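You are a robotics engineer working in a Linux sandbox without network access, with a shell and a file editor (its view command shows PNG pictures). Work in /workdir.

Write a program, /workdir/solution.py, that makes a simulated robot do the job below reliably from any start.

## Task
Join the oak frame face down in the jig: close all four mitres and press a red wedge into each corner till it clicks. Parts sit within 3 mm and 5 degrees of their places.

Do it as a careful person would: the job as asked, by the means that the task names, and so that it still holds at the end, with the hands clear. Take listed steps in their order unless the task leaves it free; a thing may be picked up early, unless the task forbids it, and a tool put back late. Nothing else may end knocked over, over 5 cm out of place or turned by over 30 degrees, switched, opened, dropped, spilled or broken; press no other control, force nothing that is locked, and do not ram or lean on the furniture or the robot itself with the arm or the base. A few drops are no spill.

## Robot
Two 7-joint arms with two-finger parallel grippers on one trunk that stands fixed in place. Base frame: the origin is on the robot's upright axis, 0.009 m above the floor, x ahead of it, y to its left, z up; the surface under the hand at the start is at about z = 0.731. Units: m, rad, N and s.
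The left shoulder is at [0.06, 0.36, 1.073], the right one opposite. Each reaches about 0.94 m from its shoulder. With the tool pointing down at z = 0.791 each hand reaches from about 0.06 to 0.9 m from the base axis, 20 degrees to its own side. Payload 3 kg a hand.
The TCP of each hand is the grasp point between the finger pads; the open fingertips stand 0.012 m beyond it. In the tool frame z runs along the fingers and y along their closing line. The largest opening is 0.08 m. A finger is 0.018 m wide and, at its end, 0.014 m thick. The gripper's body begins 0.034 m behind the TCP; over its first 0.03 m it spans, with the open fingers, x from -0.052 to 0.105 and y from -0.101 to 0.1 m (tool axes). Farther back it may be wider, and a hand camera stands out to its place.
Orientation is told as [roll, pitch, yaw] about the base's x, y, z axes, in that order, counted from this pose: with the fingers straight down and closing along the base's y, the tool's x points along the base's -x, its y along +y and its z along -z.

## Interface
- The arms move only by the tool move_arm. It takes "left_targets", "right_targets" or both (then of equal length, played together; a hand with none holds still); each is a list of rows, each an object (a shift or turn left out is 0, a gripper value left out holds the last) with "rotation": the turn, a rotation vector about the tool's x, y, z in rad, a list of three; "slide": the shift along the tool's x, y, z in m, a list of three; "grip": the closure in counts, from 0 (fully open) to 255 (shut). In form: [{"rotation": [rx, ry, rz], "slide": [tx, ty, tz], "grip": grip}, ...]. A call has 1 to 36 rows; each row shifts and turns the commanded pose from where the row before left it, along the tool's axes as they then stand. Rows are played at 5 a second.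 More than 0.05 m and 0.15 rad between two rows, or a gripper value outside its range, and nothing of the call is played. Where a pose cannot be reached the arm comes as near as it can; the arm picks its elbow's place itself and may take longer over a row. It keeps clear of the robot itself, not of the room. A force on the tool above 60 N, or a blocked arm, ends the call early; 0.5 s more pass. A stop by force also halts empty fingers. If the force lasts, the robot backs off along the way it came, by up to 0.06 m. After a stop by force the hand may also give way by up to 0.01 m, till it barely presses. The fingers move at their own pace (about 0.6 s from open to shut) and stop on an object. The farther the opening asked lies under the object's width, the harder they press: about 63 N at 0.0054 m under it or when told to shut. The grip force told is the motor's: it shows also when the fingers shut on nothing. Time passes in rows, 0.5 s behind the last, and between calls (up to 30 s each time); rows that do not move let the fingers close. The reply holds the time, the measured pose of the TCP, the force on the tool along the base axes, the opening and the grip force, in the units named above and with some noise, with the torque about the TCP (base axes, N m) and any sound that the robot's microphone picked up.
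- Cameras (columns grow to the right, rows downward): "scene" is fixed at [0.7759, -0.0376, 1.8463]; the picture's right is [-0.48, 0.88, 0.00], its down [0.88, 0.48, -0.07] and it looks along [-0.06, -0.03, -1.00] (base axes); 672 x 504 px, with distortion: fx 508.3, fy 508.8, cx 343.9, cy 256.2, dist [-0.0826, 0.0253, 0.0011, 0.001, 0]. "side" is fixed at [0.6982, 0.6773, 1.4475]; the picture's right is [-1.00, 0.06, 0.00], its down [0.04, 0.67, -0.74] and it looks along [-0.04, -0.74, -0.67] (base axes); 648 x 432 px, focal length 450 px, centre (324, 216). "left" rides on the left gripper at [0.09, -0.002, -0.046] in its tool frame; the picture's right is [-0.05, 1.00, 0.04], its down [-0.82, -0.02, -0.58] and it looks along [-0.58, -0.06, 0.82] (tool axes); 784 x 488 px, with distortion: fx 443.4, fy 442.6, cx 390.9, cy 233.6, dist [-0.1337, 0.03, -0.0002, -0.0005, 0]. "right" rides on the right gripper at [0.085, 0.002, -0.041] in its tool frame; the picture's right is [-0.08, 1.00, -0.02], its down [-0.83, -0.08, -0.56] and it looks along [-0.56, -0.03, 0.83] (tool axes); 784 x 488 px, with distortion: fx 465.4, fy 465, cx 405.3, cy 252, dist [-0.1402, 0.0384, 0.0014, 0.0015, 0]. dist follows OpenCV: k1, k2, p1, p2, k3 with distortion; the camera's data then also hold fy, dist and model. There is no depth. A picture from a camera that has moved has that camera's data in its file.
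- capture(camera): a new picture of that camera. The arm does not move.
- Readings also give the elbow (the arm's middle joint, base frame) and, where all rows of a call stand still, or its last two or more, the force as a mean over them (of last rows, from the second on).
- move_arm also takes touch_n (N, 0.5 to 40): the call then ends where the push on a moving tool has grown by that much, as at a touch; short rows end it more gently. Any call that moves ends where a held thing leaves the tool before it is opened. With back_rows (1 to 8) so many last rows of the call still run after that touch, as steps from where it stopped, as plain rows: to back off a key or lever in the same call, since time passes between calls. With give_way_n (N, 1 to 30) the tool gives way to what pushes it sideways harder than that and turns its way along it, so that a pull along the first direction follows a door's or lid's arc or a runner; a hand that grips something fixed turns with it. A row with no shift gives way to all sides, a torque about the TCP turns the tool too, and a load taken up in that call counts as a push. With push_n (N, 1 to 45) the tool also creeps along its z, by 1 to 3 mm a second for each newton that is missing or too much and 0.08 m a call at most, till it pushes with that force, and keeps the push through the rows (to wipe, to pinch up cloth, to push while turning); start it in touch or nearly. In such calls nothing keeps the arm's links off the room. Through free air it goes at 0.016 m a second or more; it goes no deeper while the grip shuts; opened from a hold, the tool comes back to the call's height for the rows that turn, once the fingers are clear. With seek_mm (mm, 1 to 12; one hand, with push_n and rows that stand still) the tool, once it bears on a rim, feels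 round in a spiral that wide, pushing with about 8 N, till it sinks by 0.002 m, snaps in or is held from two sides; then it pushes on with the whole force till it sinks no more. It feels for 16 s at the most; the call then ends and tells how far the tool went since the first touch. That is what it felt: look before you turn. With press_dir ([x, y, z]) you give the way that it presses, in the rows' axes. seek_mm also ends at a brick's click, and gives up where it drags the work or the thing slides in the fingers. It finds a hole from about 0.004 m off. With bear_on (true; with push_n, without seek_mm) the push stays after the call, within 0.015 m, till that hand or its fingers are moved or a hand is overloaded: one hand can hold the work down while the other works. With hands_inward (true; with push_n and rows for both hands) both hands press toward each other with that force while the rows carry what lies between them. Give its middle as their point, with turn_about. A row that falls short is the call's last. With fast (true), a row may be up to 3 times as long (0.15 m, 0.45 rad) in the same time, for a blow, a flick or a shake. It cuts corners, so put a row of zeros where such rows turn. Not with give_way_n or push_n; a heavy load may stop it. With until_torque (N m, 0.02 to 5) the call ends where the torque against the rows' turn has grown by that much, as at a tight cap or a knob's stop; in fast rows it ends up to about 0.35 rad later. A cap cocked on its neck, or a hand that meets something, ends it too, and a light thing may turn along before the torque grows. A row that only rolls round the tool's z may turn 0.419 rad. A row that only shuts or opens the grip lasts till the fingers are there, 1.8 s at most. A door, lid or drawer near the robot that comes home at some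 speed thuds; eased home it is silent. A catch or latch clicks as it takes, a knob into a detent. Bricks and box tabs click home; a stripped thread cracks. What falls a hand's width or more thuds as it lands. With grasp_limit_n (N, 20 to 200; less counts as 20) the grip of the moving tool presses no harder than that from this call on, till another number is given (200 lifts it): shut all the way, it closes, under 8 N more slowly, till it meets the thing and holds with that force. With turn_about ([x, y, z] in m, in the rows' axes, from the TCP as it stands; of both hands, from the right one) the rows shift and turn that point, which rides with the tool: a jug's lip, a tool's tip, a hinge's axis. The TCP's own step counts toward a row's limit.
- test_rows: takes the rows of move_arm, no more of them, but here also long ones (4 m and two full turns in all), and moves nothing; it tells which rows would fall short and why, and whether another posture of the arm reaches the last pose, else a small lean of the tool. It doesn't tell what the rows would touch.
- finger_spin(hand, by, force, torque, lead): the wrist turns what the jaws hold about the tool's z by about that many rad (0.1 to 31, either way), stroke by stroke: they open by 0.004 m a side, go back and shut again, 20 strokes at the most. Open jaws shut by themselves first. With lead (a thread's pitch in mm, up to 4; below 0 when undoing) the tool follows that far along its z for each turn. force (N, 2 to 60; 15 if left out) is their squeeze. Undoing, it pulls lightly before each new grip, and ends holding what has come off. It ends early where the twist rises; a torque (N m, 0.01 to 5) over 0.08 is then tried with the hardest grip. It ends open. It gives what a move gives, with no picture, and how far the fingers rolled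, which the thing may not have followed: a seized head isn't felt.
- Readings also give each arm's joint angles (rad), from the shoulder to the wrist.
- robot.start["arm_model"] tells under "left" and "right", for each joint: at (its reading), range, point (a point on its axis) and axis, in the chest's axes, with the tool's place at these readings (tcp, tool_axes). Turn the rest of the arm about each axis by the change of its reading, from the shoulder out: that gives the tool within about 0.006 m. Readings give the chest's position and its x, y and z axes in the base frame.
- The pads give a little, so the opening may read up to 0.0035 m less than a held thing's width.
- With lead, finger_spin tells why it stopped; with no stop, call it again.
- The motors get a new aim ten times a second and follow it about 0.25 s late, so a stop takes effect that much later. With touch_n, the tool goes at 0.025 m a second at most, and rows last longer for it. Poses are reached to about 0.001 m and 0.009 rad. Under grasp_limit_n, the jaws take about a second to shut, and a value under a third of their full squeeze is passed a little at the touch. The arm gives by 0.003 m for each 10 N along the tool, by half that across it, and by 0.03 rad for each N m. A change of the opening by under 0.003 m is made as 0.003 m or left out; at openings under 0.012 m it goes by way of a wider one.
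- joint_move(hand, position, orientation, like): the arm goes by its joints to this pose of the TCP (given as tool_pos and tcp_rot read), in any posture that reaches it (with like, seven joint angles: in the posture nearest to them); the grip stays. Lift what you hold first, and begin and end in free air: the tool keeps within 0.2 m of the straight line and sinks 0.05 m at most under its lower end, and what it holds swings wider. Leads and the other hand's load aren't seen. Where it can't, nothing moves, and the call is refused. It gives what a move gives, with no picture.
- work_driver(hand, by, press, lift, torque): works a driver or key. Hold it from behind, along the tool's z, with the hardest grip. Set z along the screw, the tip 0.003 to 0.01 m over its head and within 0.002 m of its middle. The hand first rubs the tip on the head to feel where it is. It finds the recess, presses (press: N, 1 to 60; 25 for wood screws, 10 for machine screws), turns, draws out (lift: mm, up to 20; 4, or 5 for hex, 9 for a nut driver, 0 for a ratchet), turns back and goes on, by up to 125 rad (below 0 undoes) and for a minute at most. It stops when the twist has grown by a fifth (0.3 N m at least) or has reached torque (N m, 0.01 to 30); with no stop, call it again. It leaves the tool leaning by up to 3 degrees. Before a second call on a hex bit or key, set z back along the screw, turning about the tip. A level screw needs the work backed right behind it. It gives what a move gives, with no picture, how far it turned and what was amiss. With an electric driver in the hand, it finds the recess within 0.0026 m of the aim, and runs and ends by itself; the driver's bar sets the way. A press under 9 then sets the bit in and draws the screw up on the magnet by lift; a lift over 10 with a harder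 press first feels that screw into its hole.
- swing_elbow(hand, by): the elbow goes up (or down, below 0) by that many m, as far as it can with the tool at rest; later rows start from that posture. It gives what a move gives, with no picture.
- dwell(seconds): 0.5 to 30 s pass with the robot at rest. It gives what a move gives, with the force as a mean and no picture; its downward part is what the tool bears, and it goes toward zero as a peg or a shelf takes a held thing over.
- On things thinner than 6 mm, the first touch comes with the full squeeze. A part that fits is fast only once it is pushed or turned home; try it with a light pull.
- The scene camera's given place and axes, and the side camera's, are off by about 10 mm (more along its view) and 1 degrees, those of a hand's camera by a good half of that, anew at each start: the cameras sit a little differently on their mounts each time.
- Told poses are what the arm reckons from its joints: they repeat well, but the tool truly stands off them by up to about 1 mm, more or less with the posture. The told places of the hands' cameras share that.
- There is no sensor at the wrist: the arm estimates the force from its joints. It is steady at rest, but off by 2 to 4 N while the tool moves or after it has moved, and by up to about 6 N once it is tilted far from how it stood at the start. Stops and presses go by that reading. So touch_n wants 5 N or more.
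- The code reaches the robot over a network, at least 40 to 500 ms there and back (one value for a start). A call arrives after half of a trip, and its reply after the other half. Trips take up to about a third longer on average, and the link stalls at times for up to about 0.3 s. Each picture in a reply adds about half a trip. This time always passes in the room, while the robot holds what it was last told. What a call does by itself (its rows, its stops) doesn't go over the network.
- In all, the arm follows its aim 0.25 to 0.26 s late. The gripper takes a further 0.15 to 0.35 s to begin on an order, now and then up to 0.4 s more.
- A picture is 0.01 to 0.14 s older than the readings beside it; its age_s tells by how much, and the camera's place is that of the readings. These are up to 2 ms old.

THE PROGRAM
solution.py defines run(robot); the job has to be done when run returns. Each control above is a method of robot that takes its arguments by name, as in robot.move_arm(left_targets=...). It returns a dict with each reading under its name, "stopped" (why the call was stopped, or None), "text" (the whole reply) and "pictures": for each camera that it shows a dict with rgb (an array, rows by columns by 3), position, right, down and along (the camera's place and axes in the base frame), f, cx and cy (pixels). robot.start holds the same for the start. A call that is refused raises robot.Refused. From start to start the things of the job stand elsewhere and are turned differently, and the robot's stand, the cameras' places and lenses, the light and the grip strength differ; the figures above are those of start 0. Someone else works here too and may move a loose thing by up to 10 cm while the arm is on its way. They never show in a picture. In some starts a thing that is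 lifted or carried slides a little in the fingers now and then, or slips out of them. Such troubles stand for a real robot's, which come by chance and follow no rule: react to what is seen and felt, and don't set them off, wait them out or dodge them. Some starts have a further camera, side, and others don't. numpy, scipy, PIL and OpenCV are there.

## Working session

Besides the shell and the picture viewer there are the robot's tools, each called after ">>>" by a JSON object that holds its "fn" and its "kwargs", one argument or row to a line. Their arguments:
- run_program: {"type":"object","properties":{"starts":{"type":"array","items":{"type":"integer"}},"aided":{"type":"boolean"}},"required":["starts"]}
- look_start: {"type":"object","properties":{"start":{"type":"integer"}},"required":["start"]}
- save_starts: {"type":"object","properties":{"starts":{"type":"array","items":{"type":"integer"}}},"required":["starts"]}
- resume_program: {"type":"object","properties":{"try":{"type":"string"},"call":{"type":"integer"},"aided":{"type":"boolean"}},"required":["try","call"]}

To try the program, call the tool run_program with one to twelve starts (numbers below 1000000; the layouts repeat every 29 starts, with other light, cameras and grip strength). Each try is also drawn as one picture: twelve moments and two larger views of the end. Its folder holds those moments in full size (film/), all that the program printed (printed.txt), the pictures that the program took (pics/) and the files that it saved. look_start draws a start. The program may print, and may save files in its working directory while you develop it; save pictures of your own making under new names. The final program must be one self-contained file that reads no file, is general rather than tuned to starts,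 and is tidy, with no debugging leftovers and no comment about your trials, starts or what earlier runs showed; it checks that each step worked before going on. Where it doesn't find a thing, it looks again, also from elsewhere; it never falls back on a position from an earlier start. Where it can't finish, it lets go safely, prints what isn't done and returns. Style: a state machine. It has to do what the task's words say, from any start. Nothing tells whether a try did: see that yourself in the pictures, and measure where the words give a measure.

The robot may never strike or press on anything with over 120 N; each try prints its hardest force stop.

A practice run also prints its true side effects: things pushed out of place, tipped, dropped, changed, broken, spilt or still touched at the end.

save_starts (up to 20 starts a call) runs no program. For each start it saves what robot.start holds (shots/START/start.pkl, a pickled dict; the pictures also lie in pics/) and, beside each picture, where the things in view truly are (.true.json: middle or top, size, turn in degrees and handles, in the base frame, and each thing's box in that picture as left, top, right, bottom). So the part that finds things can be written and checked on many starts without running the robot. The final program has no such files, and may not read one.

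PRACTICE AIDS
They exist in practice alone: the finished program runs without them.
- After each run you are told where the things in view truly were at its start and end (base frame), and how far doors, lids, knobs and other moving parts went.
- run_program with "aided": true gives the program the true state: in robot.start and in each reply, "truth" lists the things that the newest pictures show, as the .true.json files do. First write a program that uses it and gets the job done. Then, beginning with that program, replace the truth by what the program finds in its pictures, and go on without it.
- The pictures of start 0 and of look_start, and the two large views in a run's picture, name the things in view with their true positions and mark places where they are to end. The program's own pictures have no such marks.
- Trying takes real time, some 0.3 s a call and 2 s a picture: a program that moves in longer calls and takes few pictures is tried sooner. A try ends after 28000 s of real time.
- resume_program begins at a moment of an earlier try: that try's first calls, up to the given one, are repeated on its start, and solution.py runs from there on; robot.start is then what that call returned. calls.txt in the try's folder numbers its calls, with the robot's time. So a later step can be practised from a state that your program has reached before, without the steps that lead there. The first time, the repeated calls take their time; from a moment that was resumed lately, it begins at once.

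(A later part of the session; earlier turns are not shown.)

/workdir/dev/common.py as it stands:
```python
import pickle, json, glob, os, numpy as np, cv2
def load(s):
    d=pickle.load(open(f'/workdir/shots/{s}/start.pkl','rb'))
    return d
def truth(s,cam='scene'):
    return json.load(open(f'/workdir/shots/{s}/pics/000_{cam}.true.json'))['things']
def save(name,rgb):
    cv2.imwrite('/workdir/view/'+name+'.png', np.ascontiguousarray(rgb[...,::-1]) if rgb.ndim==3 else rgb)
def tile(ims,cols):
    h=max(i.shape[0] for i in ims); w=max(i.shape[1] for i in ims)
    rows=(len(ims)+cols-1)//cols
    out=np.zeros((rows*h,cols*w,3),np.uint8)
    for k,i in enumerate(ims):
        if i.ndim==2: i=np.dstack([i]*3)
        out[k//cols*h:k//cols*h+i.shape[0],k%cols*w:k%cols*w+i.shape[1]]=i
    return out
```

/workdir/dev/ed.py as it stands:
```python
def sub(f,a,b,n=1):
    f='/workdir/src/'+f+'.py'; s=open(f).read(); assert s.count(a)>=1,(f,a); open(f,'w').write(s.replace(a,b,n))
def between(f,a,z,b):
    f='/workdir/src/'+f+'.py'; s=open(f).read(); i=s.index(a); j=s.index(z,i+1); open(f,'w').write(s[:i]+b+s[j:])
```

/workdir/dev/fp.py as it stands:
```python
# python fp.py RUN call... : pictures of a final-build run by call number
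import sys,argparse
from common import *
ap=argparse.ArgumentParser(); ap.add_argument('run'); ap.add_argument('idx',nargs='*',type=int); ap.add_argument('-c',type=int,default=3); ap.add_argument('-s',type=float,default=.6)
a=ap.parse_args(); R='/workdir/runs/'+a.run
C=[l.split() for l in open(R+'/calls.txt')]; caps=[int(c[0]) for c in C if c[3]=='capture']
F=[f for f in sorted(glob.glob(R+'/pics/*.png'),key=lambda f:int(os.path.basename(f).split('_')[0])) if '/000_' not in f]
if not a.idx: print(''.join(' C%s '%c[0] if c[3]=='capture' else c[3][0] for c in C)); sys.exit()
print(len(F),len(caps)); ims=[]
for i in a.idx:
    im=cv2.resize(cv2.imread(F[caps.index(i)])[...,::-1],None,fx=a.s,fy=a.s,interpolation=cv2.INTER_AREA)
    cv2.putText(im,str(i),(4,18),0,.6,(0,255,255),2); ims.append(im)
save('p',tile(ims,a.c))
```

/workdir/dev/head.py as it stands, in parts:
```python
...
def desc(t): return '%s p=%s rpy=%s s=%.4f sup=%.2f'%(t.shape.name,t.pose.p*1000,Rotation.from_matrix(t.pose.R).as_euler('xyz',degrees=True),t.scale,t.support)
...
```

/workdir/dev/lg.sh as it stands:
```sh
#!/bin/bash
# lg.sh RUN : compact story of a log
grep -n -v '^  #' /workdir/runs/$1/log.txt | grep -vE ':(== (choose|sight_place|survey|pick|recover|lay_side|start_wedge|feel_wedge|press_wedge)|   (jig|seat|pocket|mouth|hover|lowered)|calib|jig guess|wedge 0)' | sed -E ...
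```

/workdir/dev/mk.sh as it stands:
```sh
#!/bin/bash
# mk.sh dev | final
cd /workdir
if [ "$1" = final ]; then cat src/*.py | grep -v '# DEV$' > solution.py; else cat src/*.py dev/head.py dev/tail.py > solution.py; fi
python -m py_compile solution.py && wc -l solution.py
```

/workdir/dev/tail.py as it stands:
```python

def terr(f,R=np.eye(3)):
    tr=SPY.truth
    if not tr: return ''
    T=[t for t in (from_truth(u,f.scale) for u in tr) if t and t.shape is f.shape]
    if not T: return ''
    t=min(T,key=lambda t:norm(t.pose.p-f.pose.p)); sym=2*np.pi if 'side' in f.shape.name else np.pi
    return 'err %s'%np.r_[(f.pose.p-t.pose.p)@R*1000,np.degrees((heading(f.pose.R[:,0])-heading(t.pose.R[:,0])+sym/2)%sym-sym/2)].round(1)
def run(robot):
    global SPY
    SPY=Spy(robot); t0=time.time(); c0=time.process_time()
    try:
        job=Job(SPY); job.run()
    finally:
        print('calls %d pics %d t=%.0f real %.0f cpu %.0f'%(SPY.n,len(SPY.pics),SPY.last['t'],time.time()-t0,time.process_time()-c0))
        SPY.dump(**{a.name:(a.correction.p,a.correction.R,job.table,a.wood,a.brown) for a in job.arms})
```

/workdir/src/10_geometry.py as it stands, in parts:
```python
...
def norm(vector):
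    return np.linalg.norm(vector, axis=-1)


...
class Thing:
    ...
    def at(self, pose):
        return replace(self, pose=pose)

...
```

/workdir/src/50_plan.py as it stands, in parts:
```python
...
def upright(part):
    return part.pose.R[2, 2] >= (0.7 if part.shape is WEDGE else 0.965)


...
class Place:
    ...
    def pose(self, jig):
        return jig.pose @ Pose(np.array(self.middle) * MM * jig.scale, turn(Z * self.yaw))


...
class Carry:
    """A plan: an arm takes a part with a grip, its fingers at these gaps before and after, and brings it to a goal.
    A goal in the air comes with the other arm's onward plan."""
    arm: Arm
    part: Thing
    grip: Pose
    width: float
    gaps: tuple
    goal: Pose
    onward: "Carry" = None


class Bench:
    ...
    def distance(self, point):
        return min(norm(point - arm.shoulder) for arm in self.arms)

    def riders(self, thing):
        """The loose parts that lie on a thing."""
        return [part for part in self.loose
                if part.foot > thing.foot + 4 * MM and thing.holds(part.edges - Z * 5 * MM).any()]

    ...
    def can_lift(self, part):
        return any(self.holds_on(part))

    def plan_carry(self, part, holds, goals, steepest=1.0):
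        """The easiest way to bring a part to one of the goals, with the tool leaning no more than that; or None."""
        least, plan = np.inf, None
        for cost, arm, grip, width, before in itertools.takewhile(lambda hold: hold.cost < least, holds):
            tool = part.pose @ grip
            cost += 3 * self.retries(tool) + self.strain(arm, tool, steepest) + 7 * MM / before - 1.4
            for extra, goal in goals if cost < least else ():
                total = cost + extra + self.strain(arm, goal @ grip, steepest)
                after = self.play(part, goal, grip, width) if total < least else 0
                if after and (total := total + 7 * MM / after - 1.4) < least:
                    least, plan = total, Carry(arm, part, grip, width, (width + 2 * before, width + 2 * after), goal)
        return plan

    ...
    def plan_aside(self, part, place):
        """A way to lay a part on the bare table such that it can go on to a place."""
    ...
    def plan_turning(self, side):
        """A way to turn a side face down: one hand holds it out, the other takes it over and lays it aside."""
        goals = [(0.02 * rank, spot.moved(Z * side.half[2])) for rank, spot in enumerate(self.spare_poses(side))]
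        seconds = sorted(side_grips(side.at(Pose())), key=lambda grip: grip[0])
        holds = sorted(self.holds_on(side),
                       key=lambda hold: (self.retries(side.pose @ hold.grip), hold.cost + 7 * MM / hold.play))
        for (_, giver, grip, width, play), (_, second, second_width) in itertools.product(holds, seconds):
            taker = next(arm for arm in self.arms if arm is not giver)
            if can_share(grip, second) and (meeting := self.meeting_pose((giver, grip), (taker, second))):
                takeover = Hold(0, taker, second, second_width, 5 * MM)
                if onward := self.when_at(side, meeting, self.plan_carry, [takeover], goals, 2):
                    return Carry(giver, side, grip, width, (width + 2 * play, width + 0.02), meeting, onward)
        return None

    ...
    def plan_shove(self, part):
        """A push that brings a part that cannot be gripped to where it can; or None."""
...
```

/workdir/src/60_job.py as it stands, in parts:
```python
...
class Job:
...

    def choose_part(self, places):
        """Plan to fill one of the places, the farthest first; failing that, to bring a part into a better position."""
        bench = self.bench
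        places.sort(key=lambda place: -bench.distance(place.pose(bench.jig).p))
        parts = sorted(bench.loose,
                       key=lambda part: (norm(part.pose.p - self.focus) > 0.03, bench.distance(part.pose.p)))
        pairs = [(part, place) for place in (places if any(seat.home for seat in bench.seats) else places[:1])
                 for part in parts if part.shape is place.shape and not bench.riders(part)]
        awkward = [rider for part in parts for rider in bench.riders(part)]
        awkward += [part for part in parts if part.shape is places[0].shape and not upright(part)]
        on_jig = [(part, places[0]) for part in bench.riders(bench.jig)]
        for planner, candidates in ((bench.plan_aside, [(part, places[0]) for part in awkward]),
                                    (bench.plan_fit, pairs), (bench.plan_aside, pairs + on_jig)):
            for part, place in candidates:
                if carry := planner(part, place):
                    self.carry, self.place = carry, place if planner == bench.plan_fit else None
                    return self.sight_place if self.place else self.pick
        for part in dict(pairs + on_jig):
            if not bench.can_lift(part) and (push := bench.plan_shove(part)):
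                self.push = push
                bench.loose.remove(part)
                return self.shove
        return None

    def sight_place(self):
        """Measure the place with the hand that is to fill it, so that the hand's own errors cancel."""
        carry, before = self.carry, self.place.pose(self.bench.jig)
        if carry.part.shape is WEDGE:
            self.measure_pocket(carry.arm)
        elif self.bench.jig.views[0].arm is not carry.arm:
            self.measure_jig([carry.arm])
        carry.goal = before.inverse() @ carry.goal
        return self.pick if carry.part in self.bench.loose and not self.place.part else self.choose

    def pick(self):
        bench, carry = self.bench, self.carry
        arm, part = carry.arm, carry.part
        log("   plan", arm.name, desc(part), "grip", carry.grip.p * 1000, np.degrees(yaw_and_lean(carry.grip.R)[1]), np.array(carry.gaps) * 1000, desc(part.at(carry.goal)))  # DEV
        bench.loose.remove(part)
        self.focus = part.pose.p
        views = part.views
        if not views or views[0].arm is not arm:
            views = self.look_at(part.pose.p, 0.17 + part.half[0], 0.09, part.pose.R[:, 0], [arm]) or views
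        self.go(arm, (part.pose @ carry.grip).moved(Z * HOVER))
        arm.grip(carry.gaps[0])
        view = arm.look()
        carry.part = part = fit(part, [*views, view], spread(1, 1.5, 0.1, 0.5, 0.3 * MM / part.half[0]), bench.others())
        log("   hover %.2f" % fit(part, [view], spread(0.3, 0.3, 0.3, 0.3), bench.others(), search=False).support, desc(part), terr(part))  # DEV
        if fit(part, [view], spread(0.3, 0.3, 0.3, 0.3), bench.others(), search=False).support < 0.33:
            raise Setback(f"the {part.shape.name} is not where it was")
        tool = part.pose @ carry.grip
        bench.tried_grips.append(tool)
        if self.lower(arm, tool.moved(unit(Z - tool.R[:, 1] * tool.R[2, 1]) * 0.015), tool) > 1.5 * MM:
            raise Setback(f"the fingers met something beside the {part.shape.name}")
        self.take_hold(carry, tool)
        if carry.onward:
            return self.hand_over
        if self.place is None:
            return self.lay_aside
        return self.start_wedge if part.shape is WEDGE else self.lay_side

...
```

```bash
cd /workdir && dev/lg.sh 031_start2012 200 | head -50; echo; cat runs/031_start2014/printed.txt; dev/lg.sh 031_start2014 200 | head -36; cd dev; python fp.py 030_start2014 | cut -c1-900; sed -n 255,280p ../runs/030_start2014/calls.txt
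```

```text
1:== find_jig
8:== calibrate
78:== fit_jig
92: bar 0.9 [829.9 -331.2 748.4] ('long side p=[828.2 -331.3 753. ] rpy=[-0. 0. -168.1] sup=0.7', np.float64(76.2457233670013))
99: seek ('long side p=[827.7 -331.8 751.1] rpy=[-0. 0. -168.1] sup=0.7', np.float64(135.194705476149))
100: adopt long side p=[827.7 -331.8 751.1] rpy=[-0. 0. -168.1] sup=0.7 err [0.7 1.1 1.2 -0.1]
101: bar 0.8 [854.3 -247.9 748.4] ('short side p=[852.2 -243.5 752.9] rpy=[7.3 0.0 -12.8 ] sup=0.6', np.float64(55.9598488891937))
108: seek ('short side p=[851.3 -244.8 751.3] rpy=[-0. 0. -12.8] sup=0.6', np.float64(114.1139586403674))
109: adopt short side p=[851.3 -244.8 751.3] rpy=[-0. 0. -12.8] sup=0.6 err [0.4 1.2 1.3 0.1]
119: bar 0.9 [675.4 326.8 748.4] ('long side p=[676.4 322.9 749.2] rpy=[-0. -0. -96.9] sup=0.6', np.float64(75.851016917793))
128: seek ('long side p=[676.5 323.0 750.0] rpy=[0. 0. -96.8] sup=0.7', np.float64(160.603234953284))
129: adopt long side p=[676.5 323.0 750.0] rpy=[0. 0. -96.8] sup=0.7 err [0.5 0. 0. 0.1]
130: bar 0.8 [762.4 208.1 748.4] ('short side p=[764.6 203.9 750.4] rpy=[3.1 -0.5 -178.6] sup=0.7', np.float64(79.8233995629724))
138: seek ('short side p=[764.5 204.3 750.8 ] rpy=[0. -0. -178.6] sup=0.7', np.float64(165.6907732748007))
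139: adopt short side p=[764.5 204.3 750.8 ] rpy=[0. -0. -178.6] sup=0.7 err [0.6 -0.7 0.8 0.3]
147: adopt wedge p=[706.4 129.9 745.2] rpy=[-0. 0. 23.2] sup=0.7 err [0.4 -1. 0.3 0.3]
155: adopt wedge p=[642.4 123.6 745.9 ] rpy=[-0. -0. 73.3] sup=0.6 err [-0.6 -0.3 0.9 0.3]
163: adopt wedge p=[618.0 232.9 745.0] rpy=[0. 0. 155.2] sup=0.7 err [0. -0.1 0.1 -0.8]
171: adopt wedge p=[613.1 311.7 745.8 ] rpy=[0. -0. 109.5] sup=0.6 err [0.1 -0.2 0.8 0.6]
184: plan left long side p=[676.5 323.0 750.0] rpy=[0. 0. -96.8] sup=0.7 grip [48.3 -3.5 12. ] [0. -0. 0.] [39.1 39.1] long side p=[0. 0.7 1.0] rpy=[-3.4 0. -0. ] sup=0.7
203: held 0.6 [0.0 0.4 -0.1 ] [0.2 -0.0 0.3] err [0. -1. -0.7 0.3]
209: pushed [-0.3 -2.9 0.5 ] 3.829640747531433
223: plan left short side p=[764.5 204.3 750.8 ] rpy=[0. -0. -178.6] sup=0.7 grip [-48.3 -3.5 12. ] [0. -0. 0.] [39.1 39.1] short side p=[0. 3.7 4.5] rpy=[-16.0 0. -0. ] sup=0.7
241: held 0.5 [-0.2 -0.2 -0.4] [-0.1 -0.4 -0.0] err [0.7 0.4 -0.8 0. ]
242: SLID
248: pushed [0.0 -6.7 0.3] 7.71270951682428
263:== settle_side
273: press 15 [1.3 -0.4 2.0] [0.6 -0.7 9.6] 0
275: press 15 [1.7 -0.7 1.7] [-2. -2.3 16.5] 0
293: bar 0.8 [748.7 -138.0 748.4] ('short side p=[754.5 -131.8 761.4] rpy=[-4.8 3.4 17.2] sup=0.7', np.float64(69.7661377094664))
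301: seek ('short side p=[753.9 -132.5 760.6] rpy=[-6.7 3.2 17.2] sup=0.6', np.float64(120.2456513446667))
302: adopt short side p=[753.9 -132.5 760.6] rpy=[-6.7 3.2 17.2] sup=0.6 err [-0. 1.5 0.7 0.3]
306: plan right short side p=[753.9 -132.5 760.6] rpy=[-6.7 3.2 17.2] sup=0.6 grip [-15.0 -3.5 12. ] [0. -0. 0.] [39.1 39.1] short side p=[0. 0. 0.] rpy=[0. 0. 0.] sup=0.6
322: held 0.5 [-0.1 -0.4 -0.1] [0.6 -0.2 -0.2] err [-0.7 1.8 -1.2 -0.6]
328: pushed [-0.0 -1.5 0.7] 2.48191652695625
345: plan right short side p=[851.3 -244.8 751.3] rpy=[-0. 0. -12.8] sup=0.6 grip [-15.0 -3.5 12. ] [0. -0. 0.] [39.1 39.1] short side p=[0. 0. 0.] rpy=[0. 0. 0.] sup=0.6
364: held 0.6 [0.3 -0.2 -0.0] [-0.1 -0.0 -0.2] err [0.2 -0.6 -0.1 0.3]
370: pushed [-0.2 -1.5 0.4] 2.48191652695616
386: plan right long side p=[827.7 -331.8 751.1] rpy=[-0. 0. -168.1] sup=0.7 grip [30.1 -3.5 12. ] [0. -0. 0.] [39.1 39.1] long side p=[0. 0. 0.] rpy=[0. 0. 0.] sup=0.7
404: held 0.5 [-0.1 0.4 0.5] [0.1 -0.0 0.0] err [-1.1 -1.1 -0.7 0. ]
410: pushed [-0.1 -1.8 0.0] 2.681916526956217
434: plan right wedge p=[642.4 123.6 745.9 ] rpy=[-0. -0. 73.3] sup=0.6 grip [0. 2.0 11.8] [-10. -0. 0.] [30.1 30.1] wedge p=[-0. 0. 2.9] rpy=[0. 0. 180.] sup=0.6
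448:!! the wedge is not where it was
480: adopt wedge p=[673.0 171.9 745.2] rpy=[-0. 0. 70.7] sup=0.6 err [0. -1.1 0.2 -0.2]
497: plan right wedge p=[673.0 171.9 745.2] rpy=[-0. 0. 70.7] sup=0.6 grip [-2.0 0. 11.8] [0. -10. 0.] [22.7 22.7] wedge p=[-0. 0. 2.9] rpy=[0. 0. 180.] sup=0.6
522: heldw err [-1. 0.7 -0. 0.3]
528: SEEK [-0.7 0.3 -0.9]
539: proud 0.9 wood 0.2
557: plan left wedge p=[613.1 311.7 745.8 ] rpy=[0. -0. 109.5] sup=0.6 grip [0. 0. 10.7] [-0. -0. 0.] [30.1 30.1] wedge p=[-0. -0. 2.9] rpy=[0. 0. 0.] sup=0.6
574: heldw err [0.2 -0.5 -0.7 -0.2]

The frame is joined and all four wedges are home.
calls 515 pics 93 t=711 real 433 cpu 57
1:== find_jig
7:== calibrate
70:== fit_jig
85: bar 0.8 [752.9 -488.8 765.9] ('long side p=[757.5 -492.3 765.2] rpy=[-0.5 -3.7 -156.9 ] sup=0.7', np.float64(91.1402663193143))
92: seek ('long side p=[758. -493.4 769.9] rpy=[-0. -0. -157.5] sup=0.7', np.float64(162.79068362184))
93: adopt long side p=[758. -493.4 769.9] rpy=[-0. -0. -157.5] sup=0.7 err [-0. -0.5 2. -0.5]
94: bar 0.8 [763.7 -374.8 765.9] ('long side p=[764.4 -383.7 770.0] rpy=[-0. -0. 179.7] sup=0.7', np.float64(89.2150526932007))
101: seek ('long side p=[764.2 -383.6 769.7] rpy=[-0. -0. 179.7] sup=0.7', np.float64(152.7611370990437))
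102: adopt long side p=[764.2 -383.6 769.7] rpy=[-0. -0. 179.7] sup=0.7 err [0.2 0.3 1.8 -0.2]
108: bar 0.7 [684.8 164.4 765.9] ('short side p=[682.4 159.6 771.2] rpy=[-0. -0. 152.3] sup=0.8', np.float64(89.546224771014))
120: seek ('short side p=[681.8 160.0 769.8] rpy=[-0. -0. 152.3] sup=0.8', np.float64(174.5012525855844))
121: adopt short side p=[681.8 160.0 769.8] rpy=[-0. -0. 152.3] sup=0.8 
122: bar 0.7 [671.6 57.7 765.9] ('short side p=[666.8 61.1 773.8] rpy=[-0. 0. -11.1] sup=0.7', np.float64(70.6896113223818))
129: seek ('short side p=[666.3 60.9 769.6] rpy=[0. -0. -11.3] sup=0.7', np.float64(164.130347814592))
130: adopt short side p=[666.3 60.9 769.6] rpy=[0. -0. -11.3] sup=0.7 err [0.4 -0. 0.7 -0.3]
138: adopt wedge p=[665.8 6.9 764.2] rpy=[-0. -0. 81.2] sup=0.7 err [-0.1 -0. 0.2 0.3]
146: adopt wedge p=[801.3 159.6 762.6] rpy=[0. 0. 36.2] sup=0.7 
154: adopt wedge p=[680.9 204.2 763.4 ] rpy=[-0. -0. 152.2] sup=0.7 
192: adopt wedge p=[607.9 20.3 764.6 ] rpy=[-0. -0. 13.9] sup=0.7 err [-0.1 0.3 0.6 -0. ]
196: plan right short side p=[681.8 160.0 769.8] rpy=[-0. -0. 152.3] sup=0.8 grip [33.5 -3.7 13.1] [0. 8.0 -0. ] [40.8 40.8] short side p=[-0. 2.7 3.5] rpy=[-11.4 0. 0. ] sup=0.8
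227: held 0.5 [0.0 0.1 -0.5] [0.6 0.4 0.4] err [0.9 0. -1. 0.4]
228: SLID
234: pushed [0.0 -5.7 0.1] 6.623622639405455
248: plan right long side p=[764.2 -383.6 769.7] rpy=[-0. -0. 179.7] sup=0.7 grip [-31.8 -3.7 12. ] [0. -0. 0.] [40.8 40.8] long side p=[0. 0. 0.] rpy=[0. 0. 0.] sup=0.7
265: held 0.6 [-0.0 -0.2 -0.2] [-0.1 -0.3 -0.1] err [-0.1 0.1 -1.2 0.2]
271: pushed [-0.2 -1.2 0.1] 2.39636153263074
286: plan right long side p=[758. -493.4 769.9] rpy=[-0. -0. -157.5] sup=0.7 grip [31.8 -3.7 12. ] [0. -0. 0.] [40.8 40.8] long side p=[0. 0. 0.] rpy=[0. 0. 0.] sup=0.7
303: held 0.6 [-0.4 0.2 0.1] [0.3 -0.0 0.5] err [0.1 -0.6 -1.4 0.3]
309: pushed [0.0 -1.4 -0.0] 2.396361532630728
325: plan right short side p=[666.3 60.9 769.6] rpy=[0. -0. -11.3] sup=0.7 grip [31.8 -3.7 12. ] [0. -0. 0.] [40.8 40.8] short side p=[0. 0. 0.] rpy=[0. 0. 0.] sup=0.7
353: held 0.6 [-0.2 0.2 -0.1] [0.1 -0.1 0.3] err [0.6 0.1 -0.8 0.2]
359: pushed [-0.5 -1.7 0.1] 2.296361532629914
373:== settle_side
379: press 15 [-0.1 0.3 -3.7] [-5.5 -0.9 13. ] 0
381: press 15 [-0.1 0.3 -3.7] [0.4 -0.5 13.1] 0
405: plan right wedge p=[680.9 204.2 763.4 ] rpy=[-0. -0. 152.2] sup=0.7 grip [0. 5.2 14.2] [-20. -0. 0.] [31.2 31.2] wedge p=[-0. 0. 3.3] rpy=[0. 0. 180.] sup=0.7
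jjj C4 jjjjm C10 jm C13 jm C16 jm C19 jm C22 jm C25 jm C28 jjjjjjjm C37 jm C40 jjm C44 jm C47 jm C50 jjm C54 jm C57 jjm C61 jm C64 jjm C68 jm C71 jjm C75 jm C78 jm C81 jm C84 jm C87 jjjm C92 jjjjjjm C100 jm C103 jm C106 jm C109 jm C112 jm C115 jm C118 jm C121 jm C124 jm C127 jjjjjjm C135 jjjjjjm C143 jjjjjm C150 jjjjm C156 jjm C160 jm C163 jjjjjjjm C172 jm C175 jjjjmm C182 mmmmjjm C190 mmmmmjjm C199 jm C202 jjmm C207 mmmmjjm C215 mmmmmjjm C224 jm C227 jjmm C232 mmmmjjm C240 mmmmmjjm C249 jm C252 jjjjm C258 jm C261 jjjjmm C268 mmmjjm C275 jm C278 jjm C282 jjjjjjm C290 jm C293 jjjjjjjm C302 jm C305 jjjjmm C312 mmmmjjm C320 mmmmmjm C328 jm C331 jm C334 jm C337 jjjjjm C344 jm C347 jjjmm C353 mmmmjjm C361 mmmmmjjmmmmmmjm C377 jm C380 jjjm C385 jm C388 jjjmm C394 mmmmjjjm C403 mmmmmmmmmmjjm C417 jm C420 jm C423 jm C426 jjjmm C432 mmmmjjm C440 mmmmmmmmmmjjjjjjjmm C460 mmmmmjjm C469 mmmmmjjm C47
255 367.2 s joint_move
256 368.8 s joint_move
257 369.6 s move_arm
258 369.7 s capture
259 371.1 s joint_move
260 371.9 s move_arm
261 372.0 s capture
262 374.1 s joint_move
263 376.0 s joint_move
264 378.0 s joint_move
265 380.1 s joint_move
266 381.3 s move_arm
267 382.0 s move_arm
268 382.1 s capture
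269 383.6 s move_arm
270 386.5 s move_arm
271 387.5 s move_arm
272 389.2 s joint_move
273 390.9 s joint_move
274 391.6 s move_arm
275 391.7 s capture
276 393.6 s joint_move
277 394.3 s move_arm
278 394.4 s capture
279 396.3 s joint_move
280 397.6 s joint_move
```

```bash
cd /workdir/dev && python fp.py 030_start2014 258 261 268 282 290 312 -s 0.7; sed -n 223,262p ../runs/031_start2012/log.txt | cut -c1-230; sed -n 340,404p ../runs/031_start2014/log.txt | grep -v 'join\|capture' | cut -c1-230
```

```text
99 99
   plan left short side p=[764.56 204.34 750.8 ] rpy=[   0.     -0.   -178.66] s=1.0063 sup=0.78 grip [-48.3   -3.52  12.  ] [ 0. -0.  0.] [39.18 39.18] short side p=[0.   3.76 4.57] rpy=[-16.04   0.    -0.  ] s=1.0063 sup=0.78
  #178 t=280.0 join l 0  p [748.7 109.6 898.8] r [  -2.81   13.98 -168.62] F [-0.4, -0.4, -0.4] E [ 330.  328. 1254.] gap 39.5 0N  
  #179 t=282.0 join l 0  p [812.1 209.  818.1] r [   0.      0.23 -178.71] F [0.1, 1.7, -0.8] E [ 375.  343. 1159.] gap 39.5 0N  
  #180 t=283.4 move l 3  p [812.2 208.9 818.4] r [   0.      0.29 -178.59] F [0.26, 1.44, -0.85] E [ 375.  343. 1159.] gap 39.5 0N  
  #181 t=284.4 move l 1  p [812.2 208.9 818.4] r [   0.      0.29 -178.59] F [0.26, 1.43, -0.87] E [ 375.  343. 1159.] gap 39.5 0N  
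  #182 capture left -> pic 45
   hover 0.71 short side p=[764.62 204.38 750.53] rpy=[   0.02   -0.05 -178.62] s=1.0076 sup=0.77 
  #183 t=286.1 move l 2  p [812.2 208.4 789.2] r [   0.      0.29 -178.59] F [-0.5, 1.6, 0.1] E [ 379.  341. 1142.] gap 39.5 0N  
  #184 t=289.3 move l 12 {'touch_n': 8} p [813.  208.8 762.8] r [   0.      0.11 -178.59] F [0.7, -0.1, 0.4] E [ 382.  338. 1123.] gap 39.5 0N  
   lowered [ 0.17 -0.27  0.31] [ 0.03 -0.16  0.03]
  #185 t=291.0 move l 3  p [812.9 208.6 762.7] r [   0.      0.11 -178.59] F [0.69, -0.23, 0.78] E [ 382.  338. 1123.] gap 29.3 56N  
== lay_side
  #186 t=292.4 move l 3  p [812.5 209.5 821.3] r [   0.      0.11 -178.59] F [1.2, -0.3, -1.5] E [ 374.  343. 1160.] gap 29.3 56N  
  #187 t=295.2 join l 0  p [778.2  91.1 821.7] r [   3.61   -4.3  -113.9 ] F [0.9, 0.7, -0.8] E [ 372.  324. 1163.] gap 29.3 56N  
  #188 t=298.1 join l 0  p [743.8 -27.2 821. ] r [ -4.3   -9.68 -48.07] F [-1.2, 1.5, -0.6] E [ 377.  303. 1127.] gap 29.3 56N  
  #189 t=300.9 join l 0  p [ 710.2 -144.5  821.4] r [-16.21  -0.11  17.07] F [0.6, 0.8, -0.9] E [ 368.  254. 1046.] gap 29.3 56N  
  #190 t=301.9 move l 1  p [ 709.8 -144.8  821.4] r [-16.1   -0.06  17.02] F [0.48, 0.63, -0.86] E [ 368.  254. 1046.] gap 29.3 56N  
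  #191 capture left -> pic 46
   held 0.58 [-0.28 -0.24 -0.49] [-0.1  -0.44 -0.01] err [ 0.7  0.4 -0.8  0. ]
   SLID
  #192 t=303.5 move l 2  p [ 709.2 -144.2  798.9] r [-16.1   0.4  16.9] F [-0.3, 0.0, 0.0] E [ 365.  250. 1036.] gap 29.3 56N  
  #193 t=306.9 move l 13 {'touch_n': 8} p [ 708.6 -146.1  775.1] r [-16.21  -0.11  16.62] F [-1.2, -1.0, 5.0] E [ 361.  236. 1046.] gap 29.3 56N  
   lowered [-1.48 -1.41  2.26] [ 0.03 -0.54 -0.36]
  #194 t=309.1 move l 3  p [ 708.6 -146.1  775.1] r [-16.27  -0.11  16.56] F [0.54, 1.0, 1.45] E [ 361.  237. 1046.] gap 37.2 0N  
  #195 t=310.9 move l 5 {'touch_n': 8} p [ 712.1 -151.1  773.2] r [-15.87   0.57  17.07] F [-0.8, 3.5, 1.4] E [ 353.  219. 1038.] gap 37.2 2N  
   pushed [ 0.05 -6.72  0.35] 7.721270951682428
  #196 t=313.1 move l 7  p [ 710.6 -150.2  818.1] r [-15.87   0.57  17.07] F [0.5, 1.5, -0.8] E [ 362.  236. 1068.] gap 40.3 0N  
  #197 t=314.1 move l 1  p [ 710.5 -149.9  822.1] r [-15.87   0.57  17.07] F [0.3, 1.7, -0.8] E [ 362.  236. 1071.] gap 40.3 0N  
  #198 t=316.2 join l 0  p [ 703.8 -139.5  877.1] r [  2.69 -13.18 -41.48] F [0.5, 0.2, -1.2] E [ 371.  262. 1081.] gap 40.3 0N  
  #199 t=318.5 join l 0  p [ 696.3 -129.9  931.3] r [ 18.56   4.98 -98.49] F [0.6, 0.2, 0.2] E [ 369.  265. 1118.] gap 40.3 0N  
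  #200 t=320.8 join l 0  p [ 689.5 -119.3  986.6] r [  -0.23   28.88 -157.91] F [1.0, 1.6, -2.2] E [ 361.  259. 1148.] gap 40.3 0N  
  #201 t=321.8 move l 1  p [ 689.4 -119.4  986.1] r [  -0.23   28.82 -157.79] F [1.0, 1.78, -2.32] E [ 361.  259. 1148.] gap 40.3 0N  
  #202 capture left -> pic 47
  #203 t=324.6 join l 0  p [684.4  11.5 980.2] r [   0.     28.82 -157.68] F [1.9, 0.8, -0.5] E [ 292.  310. 1297.] gap 40.3 0N  
  #204 t=325.6 move l 1  p [684.4  10.4 980. ] r [  -0.06   28.82 -157.62] F [1.17, 0.84, 0.09] E [ 293.  309. 1296.] gap 40.3 0N  
  #205 capture left -> pic 48
   jig jig p=[730.43 -45.44 744.44] rpy=[ -0.01   0.04 107.12] s=1.0063 sup=0.75 err [ 0.4 -0.4  0.4  0.1]
   seat long side p=[ 0.23 -0.17  0.37] rpy=[-0.  0.  0.] s=1.0063 sup=0.62 0.4676890506480912 0.05626586423550173
   seat short side p=[-2.94  1.86  6.55] rpy=[-9.48  0.71  0.75] s=1.0063 sup=0.64 11.121878257613126 0.26104491515123374
== choose
  #267 t=359.5 move r 1  p [696.5  51.7 849.8] r [  0.    -0.06 168.68] F [-0.07, -0.77, 0.35] E [ 315. -196. 1196.] gap 40.7 0N  
   hover 0.67 short side p=[666.5   60.71 770.  ] rpy=[  0.04  -0.04 -11.24] s=1.0665 sup=0.77 err [ 0.5 -0.3  1.  -0.2]
  #269 t=360.9 move r 3  p [697.5  51.  808.2] r [  0.    -0.06 168.68] F [0.2, -1.0, 0.8] E [ 322. -193. 1173.] gap 40.7 0N  
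  #270 t=363.7 move r 11 {'touch_n': 8} p [697.1  50.7 782.1] r [  0.    -0.06 168.68] F [-0.4, -1.2, 0.7] E [ 326. -191. 1158.] gap 40.7 0N  
   lowered [ 0.07 -0.14  0.08] [-0.02  0.11 -0.08]
  #271 t=365.1 move r 3  p [697.1  50.7 782.1] r [  0.     0.   168.68] F [-0.49, -1.41, 0.96] E [ 326. -191. 1158.] gap 31.4 36N  
== lay_side
  #272 t=366.2 move r 3  p [696.8  50.8 833.5] r [  0.11  -0.06 168.68] F [-0.3, -1.7, -0.3] E [ 319. -197. 1188.] gap 31.4 36N  
  #275 t=370.0 move r 1  p [ 654.7 -227.8  833.9] r [ 0.   0.  96.2] F [0.57, -0.88, -1.31] E [ 285. -312. 1305.] gap 31.4 36N  
   held 0.66 [-0.26  0.28 -0.11] [ 0.1  -0.13  0.32] err [ 0.6  0.1 -0.8  0.2]
  #277 t=371.1 move r 2  p [ 649.8 -227.6  813.4] r [ 0.   0.  96.2] F [0.2, 0.1, -0.8] E [ 293. -311. 1297.] gap 31.4 36N  
  #278 t=374.1 move r 12 {'touch_n': 8} p [ 654.7 -227.5  787.9] r [ 0.   0.  96.2] F [0.3, -0.3, 0.5] E [ 307. -308. 1281.] gap 31.4 36N  
   lowered [-0.06  0.17 -0.05] [-0.03 -0.02  0.1 ]
  #279 t=375.3 move r 3  p [ 654.7 -227.5  787.9] r [ 0.   0.  96.2] F [-0.02, -0.31, 1.15] E [ 307. -308. 1281.] gap 34.4 0N  
  #280 t=376.3 move r 2 {'touch_n': 8} p [ 653.  -227.3  788.1] r [-0.11  0.   96.2 ] F [2.1, -0.9, 0.5] E [ 306. -308. 1282.] gap 34.6 1N  
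   pushed [-0.55 -1.71  0.15] 2.2896361532629914
  #281 t=378.2 move r 7  p [ 655.2 -227.5  832.9] r [ 0.   0.  96.2] F [0.1, -1.5, -0.7] E [ 286. -314. 1304.] gap 40.6 0N  
  #283 t=380.6 move r 1  p [ 663.3 -167.3  997.6] r [ -0.11  28.82 112.41] F [-0.69, -2.17, -1.02] E [ 228. -284. 1342.] gap 40.6 0N  
  #286 t=383.2 move r 1  p [ 792.  -188.1  994.1] r [ -0.11  28.82 112.41] F [-0.66, -1.23, 0.62] E [ 314. -269. 1257.] gap 40.6 0N  
   jig jig p=[ 752.15 -184.99  764.2 ] rpy=[0.04 0.02 6.11] s=1.0628 sup=0.76 err [0.1 0.  1.2 0.1]
   seat long side p=[-0.33 -0.32  0.08] rpy=[-0.    0.   -0.04] s=1.0628 sup=0.72 0.5302563804850422 -0.008677621836200355
   seat long side p=[-0.27  0.71  1.54] rpy=[ 1.65 -0.93  0.21] s=1.0628 sup=0.69 3.6307612196227974 0.1415494349325902
   seat short side p=[ 0.18 -0.47 -0.3 ] rpy=[-0.   -0.    0.02] s=1.0628 sup=0.73 0.6062928033895225 0.025420635033561734
   seat short side p=[-0.22 -0.49 -0.14] rpy=[-0.    0.    0.06] s=1.0628 sup=0.78 0.6258552106543199 0.008727574277716199
== choose
== settle_side
  #290 t=387.8 move r 3  p [ 674.1 -113.2  824.8] r [  0.11   0.   112.7 ] F [0.57, -1.38, -0.66] E [ 301. -260. 1269.] gap 0.0 23N  
  #291 t=391.7 move r 18 {'touch_n': 8} p [ 674.  -113.   798.4] r [  0.11   0.   112.7 ] F [1.2, -1.0, 3.4] E [ 310. -257. 1255.] gap 0.0 24N stopped in row 17 (right hand): TOUCH 
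  #292 t=393.5 move r 6  p [ 674.2 -112.9  798.3] r [  0.    0.  112.7] F [-5.03, -2.24, 12.35] E [ 311. -257. 1255.] gap 0.0 23N  
   press 15 [-0.17  0.38 -3.78] [-5.5 -0.9 13. ] 0
  #293 t=394.9 move r 4  p [ 674.2 -112.9  798.3] r [ -0.11   0.   112.7 ] F [0.96, -1.91, 12.32] E [ 311. -257. 1255.] gap 0.0 24N  
   press 15 [-0.17  0.38 -3.78] [ 0.4 -0.5 13.1] 0
  #294 t=396.7 move r 6  p [ 675.  -113.1  832.6] r [  0.    0.  112.3] F [0.3, -1.4, 0.4] E [ 299. -262. 1273.] gap 0.0 24N  
  #296 t=399.0 move r 1  p [ 663.4 -167.6  997.8] r [  0.    28.48 112.7 ] F [-0.58, -0.68, -0.33] E [ 228. -284. 1342.] gap 0.0 24N  
  #299 t=401.7 move r 1  p [ 791.9 -187.8  994.3] r [ -0.06  28.71 112.59] F [-0.13, -0.74, -0.25] E [ 314. -268. 1257.] gap 0.0 24N  
   jig jig p=[ 752.08 -184.85  764.06] rpy=[0.05 0.02 6.11] s=1.0628 sup=0.78 err [0.1 0.1 1.1 0.1]
   seat long side p=[-0.32 -0.33  0.12] rpy=[-0.    0.   -0.04] s=1.0628 sup=0.74 0.5395617767165772 -0.01300289011086253
   seat long side p=[-0.16 -0.08  0.11] rpy=[ 0.   -0.   -0.03] s=1.0628 sup=0.58 0.24023176245948547 0.04079259932142165
   seat short side p=[ 0.2  -0.48 -0.27] rpy=[-0.   -0.    0.02] s=1.0628 sup=0.73 0.6173168196557753 0.006180473846694179
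   seat short side p=[-0.28 -0.45 -0.19] rpy=[-0.    0.   -0.02] s=1.0628 sup=0.78 0.5962972174232334 0.008348680272487363
== survey
== choose
== sight_place
  #302 t=404.9 move r 1  p [ 772.8 -119.2  861.8] r [  0.    28.71 157.39] F [-0.15, -1.48, 1.06] E [ 321. -267. 1246.] gap 0.0 23N  
  #305 t=407.6 move r 1  p [837.8 -72.5 859.7] r [ -0.23  28.82 157.22] F [0.35, -1.21, 0.49] E [ 349. -239. 1166.] gap 0.0 24N  
   pocket pocket p=[ 0.05  0.5  -0.51] rpy=[ 0.   -0.   -0.14] s=1.0628 sup=0.87
== pick
```

View /workdir/view/p.png

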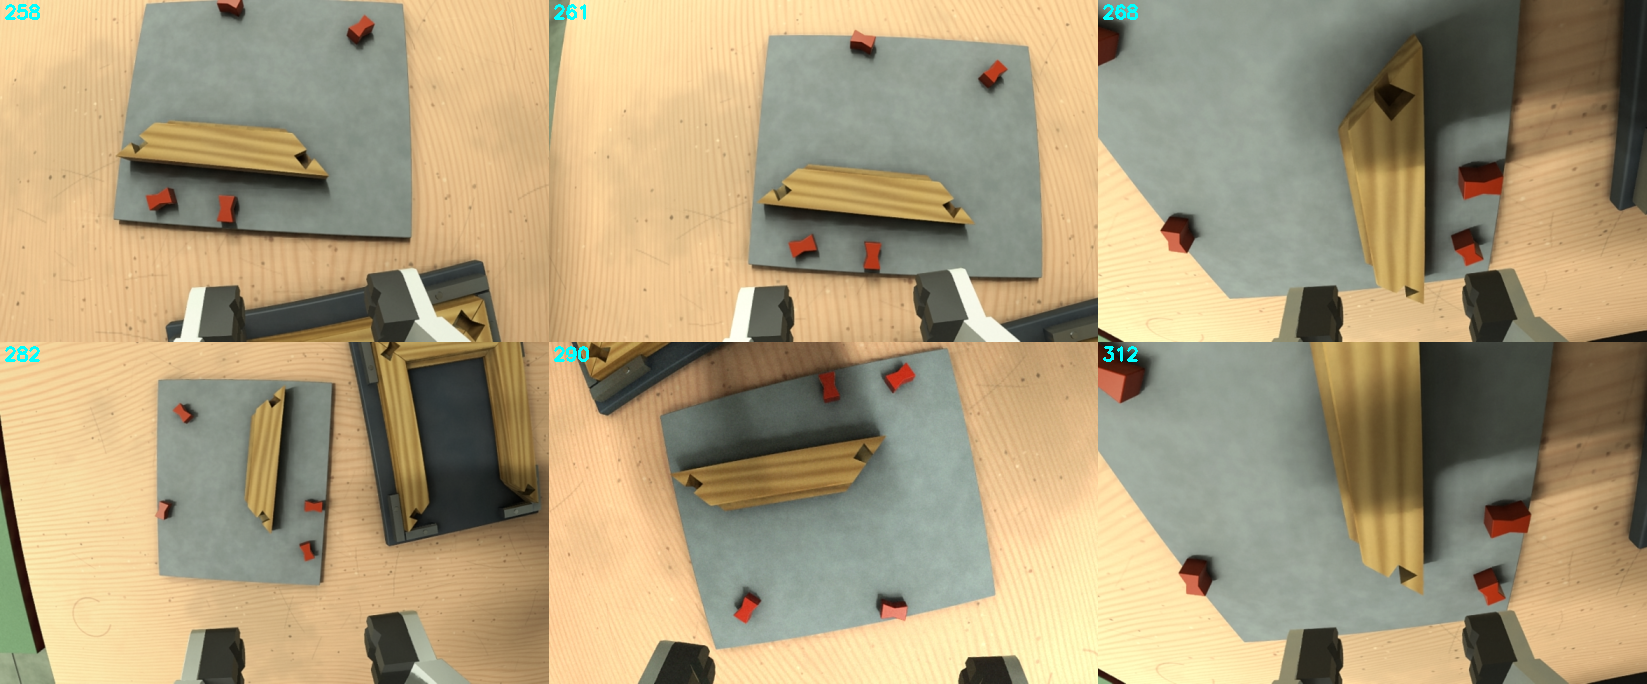

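```bash
cd /workdir/dev && cat > e41.py <<'EOF'
from ed import *
sub('50_plan','''    goal: Pose
    onward: "Carry" = None
''','''    goal: Pose
    cost: float
    onward: "Carry" = None
''')
sub('50_plan','''                    least, plan = total, Carry(arm, part, grip, width, (width + 2 * before, width + 2 * after), goal)
''','''                    gaps = width + 2 * before, width + 2 * after
                    least, plan = total, Carry(arm, part, grip, width, gaps, goal, total)
''')
sub('50_plan','''        for (_, giver, grip, width, play), (_, second, second_width) in''','''        for (cost, giver, grip, width, play), (_, second, second_width) in''')
sub('50_plan','''(width + 2 * play, width + 0.02), meeting, onward)''','''(width + 2 * play, width + 0.02), meeting, cost, onward)''')
between('60_job','    def choose_part(self, places):','    def sight_place','''    def choose_part(self, places):
        """Plan to fill one of the places, the farthest first and with the handiest part.
        Failing that, plan to bring a part into a better position."""
        def plans():
            yield from ((bench.plan_aside(part, places[0]), None) for part in awkward)
            for place, group in itertools.groupby(pairs, key=lambda pair: pair[1]):
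                fits = filter(None, itertools.starmap(bench.plan_fit, group))
                yield min(fits, key=lambda carry: carry.cost, default=None), place
            yield from ((bench.plan_aside(*pair), None) for pair in pairs + on_jig)

        bench = self.bench
        places.sort(key=lambda place: -bench.distance(place.pose(bench.jig).p))
        parts = sorted(bench.loose,
                       key=lambda part: (norm(part.pose.p - self.focus) > 0.03, bench.distance(part.pose.p)))
        pairs = [(part, place) for place in (places if any(seat.home for seat in bench.seats) else places[:1])
                 for part in parts if part.shape is place.shape and not bench.riders(part)]
        awkward = [rider for part in parts for rider in bench.riders(part)]
        awkward += [part for part in parts if part.shape is places[0].shape and not upright(part)]
        on_jig = [(part, places[0]) for part in bench.riders(bench.jig)]
        for self.carry, self.place in plans():
            if self.carry:
                return self.sight_place if self.place else self.pick
        for part in dict(pairs + on_jig):
            if not bench.can_lift(part) and (push := bench.plan_shove(part)):
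                self.push = push
                bench.loose.remove(part)
                return self.shove
        return None

''')
sub('60_job','desc(part.at(carry.goal)))  # DEV','desc(part.at(carry.goal)), "cost %.1f" % carry.cost)  # DEV')
EOF
python e41.py && cd .. && grep -n 'Carry(' src/* && dev/mk.sh dev && awk 'length>120 && !/# DEV/' src/*.py
```

```text
src/50_plan.py:266:                    least, plan = total, Carry(arm, part, grip, width, gaps, goal, total)
src/50_plan.py:321:                    return Carry(giver, side, grip, width, (width + 2 * play, width + 0.02), meeting, cost, onward)
1922 solution.py
```

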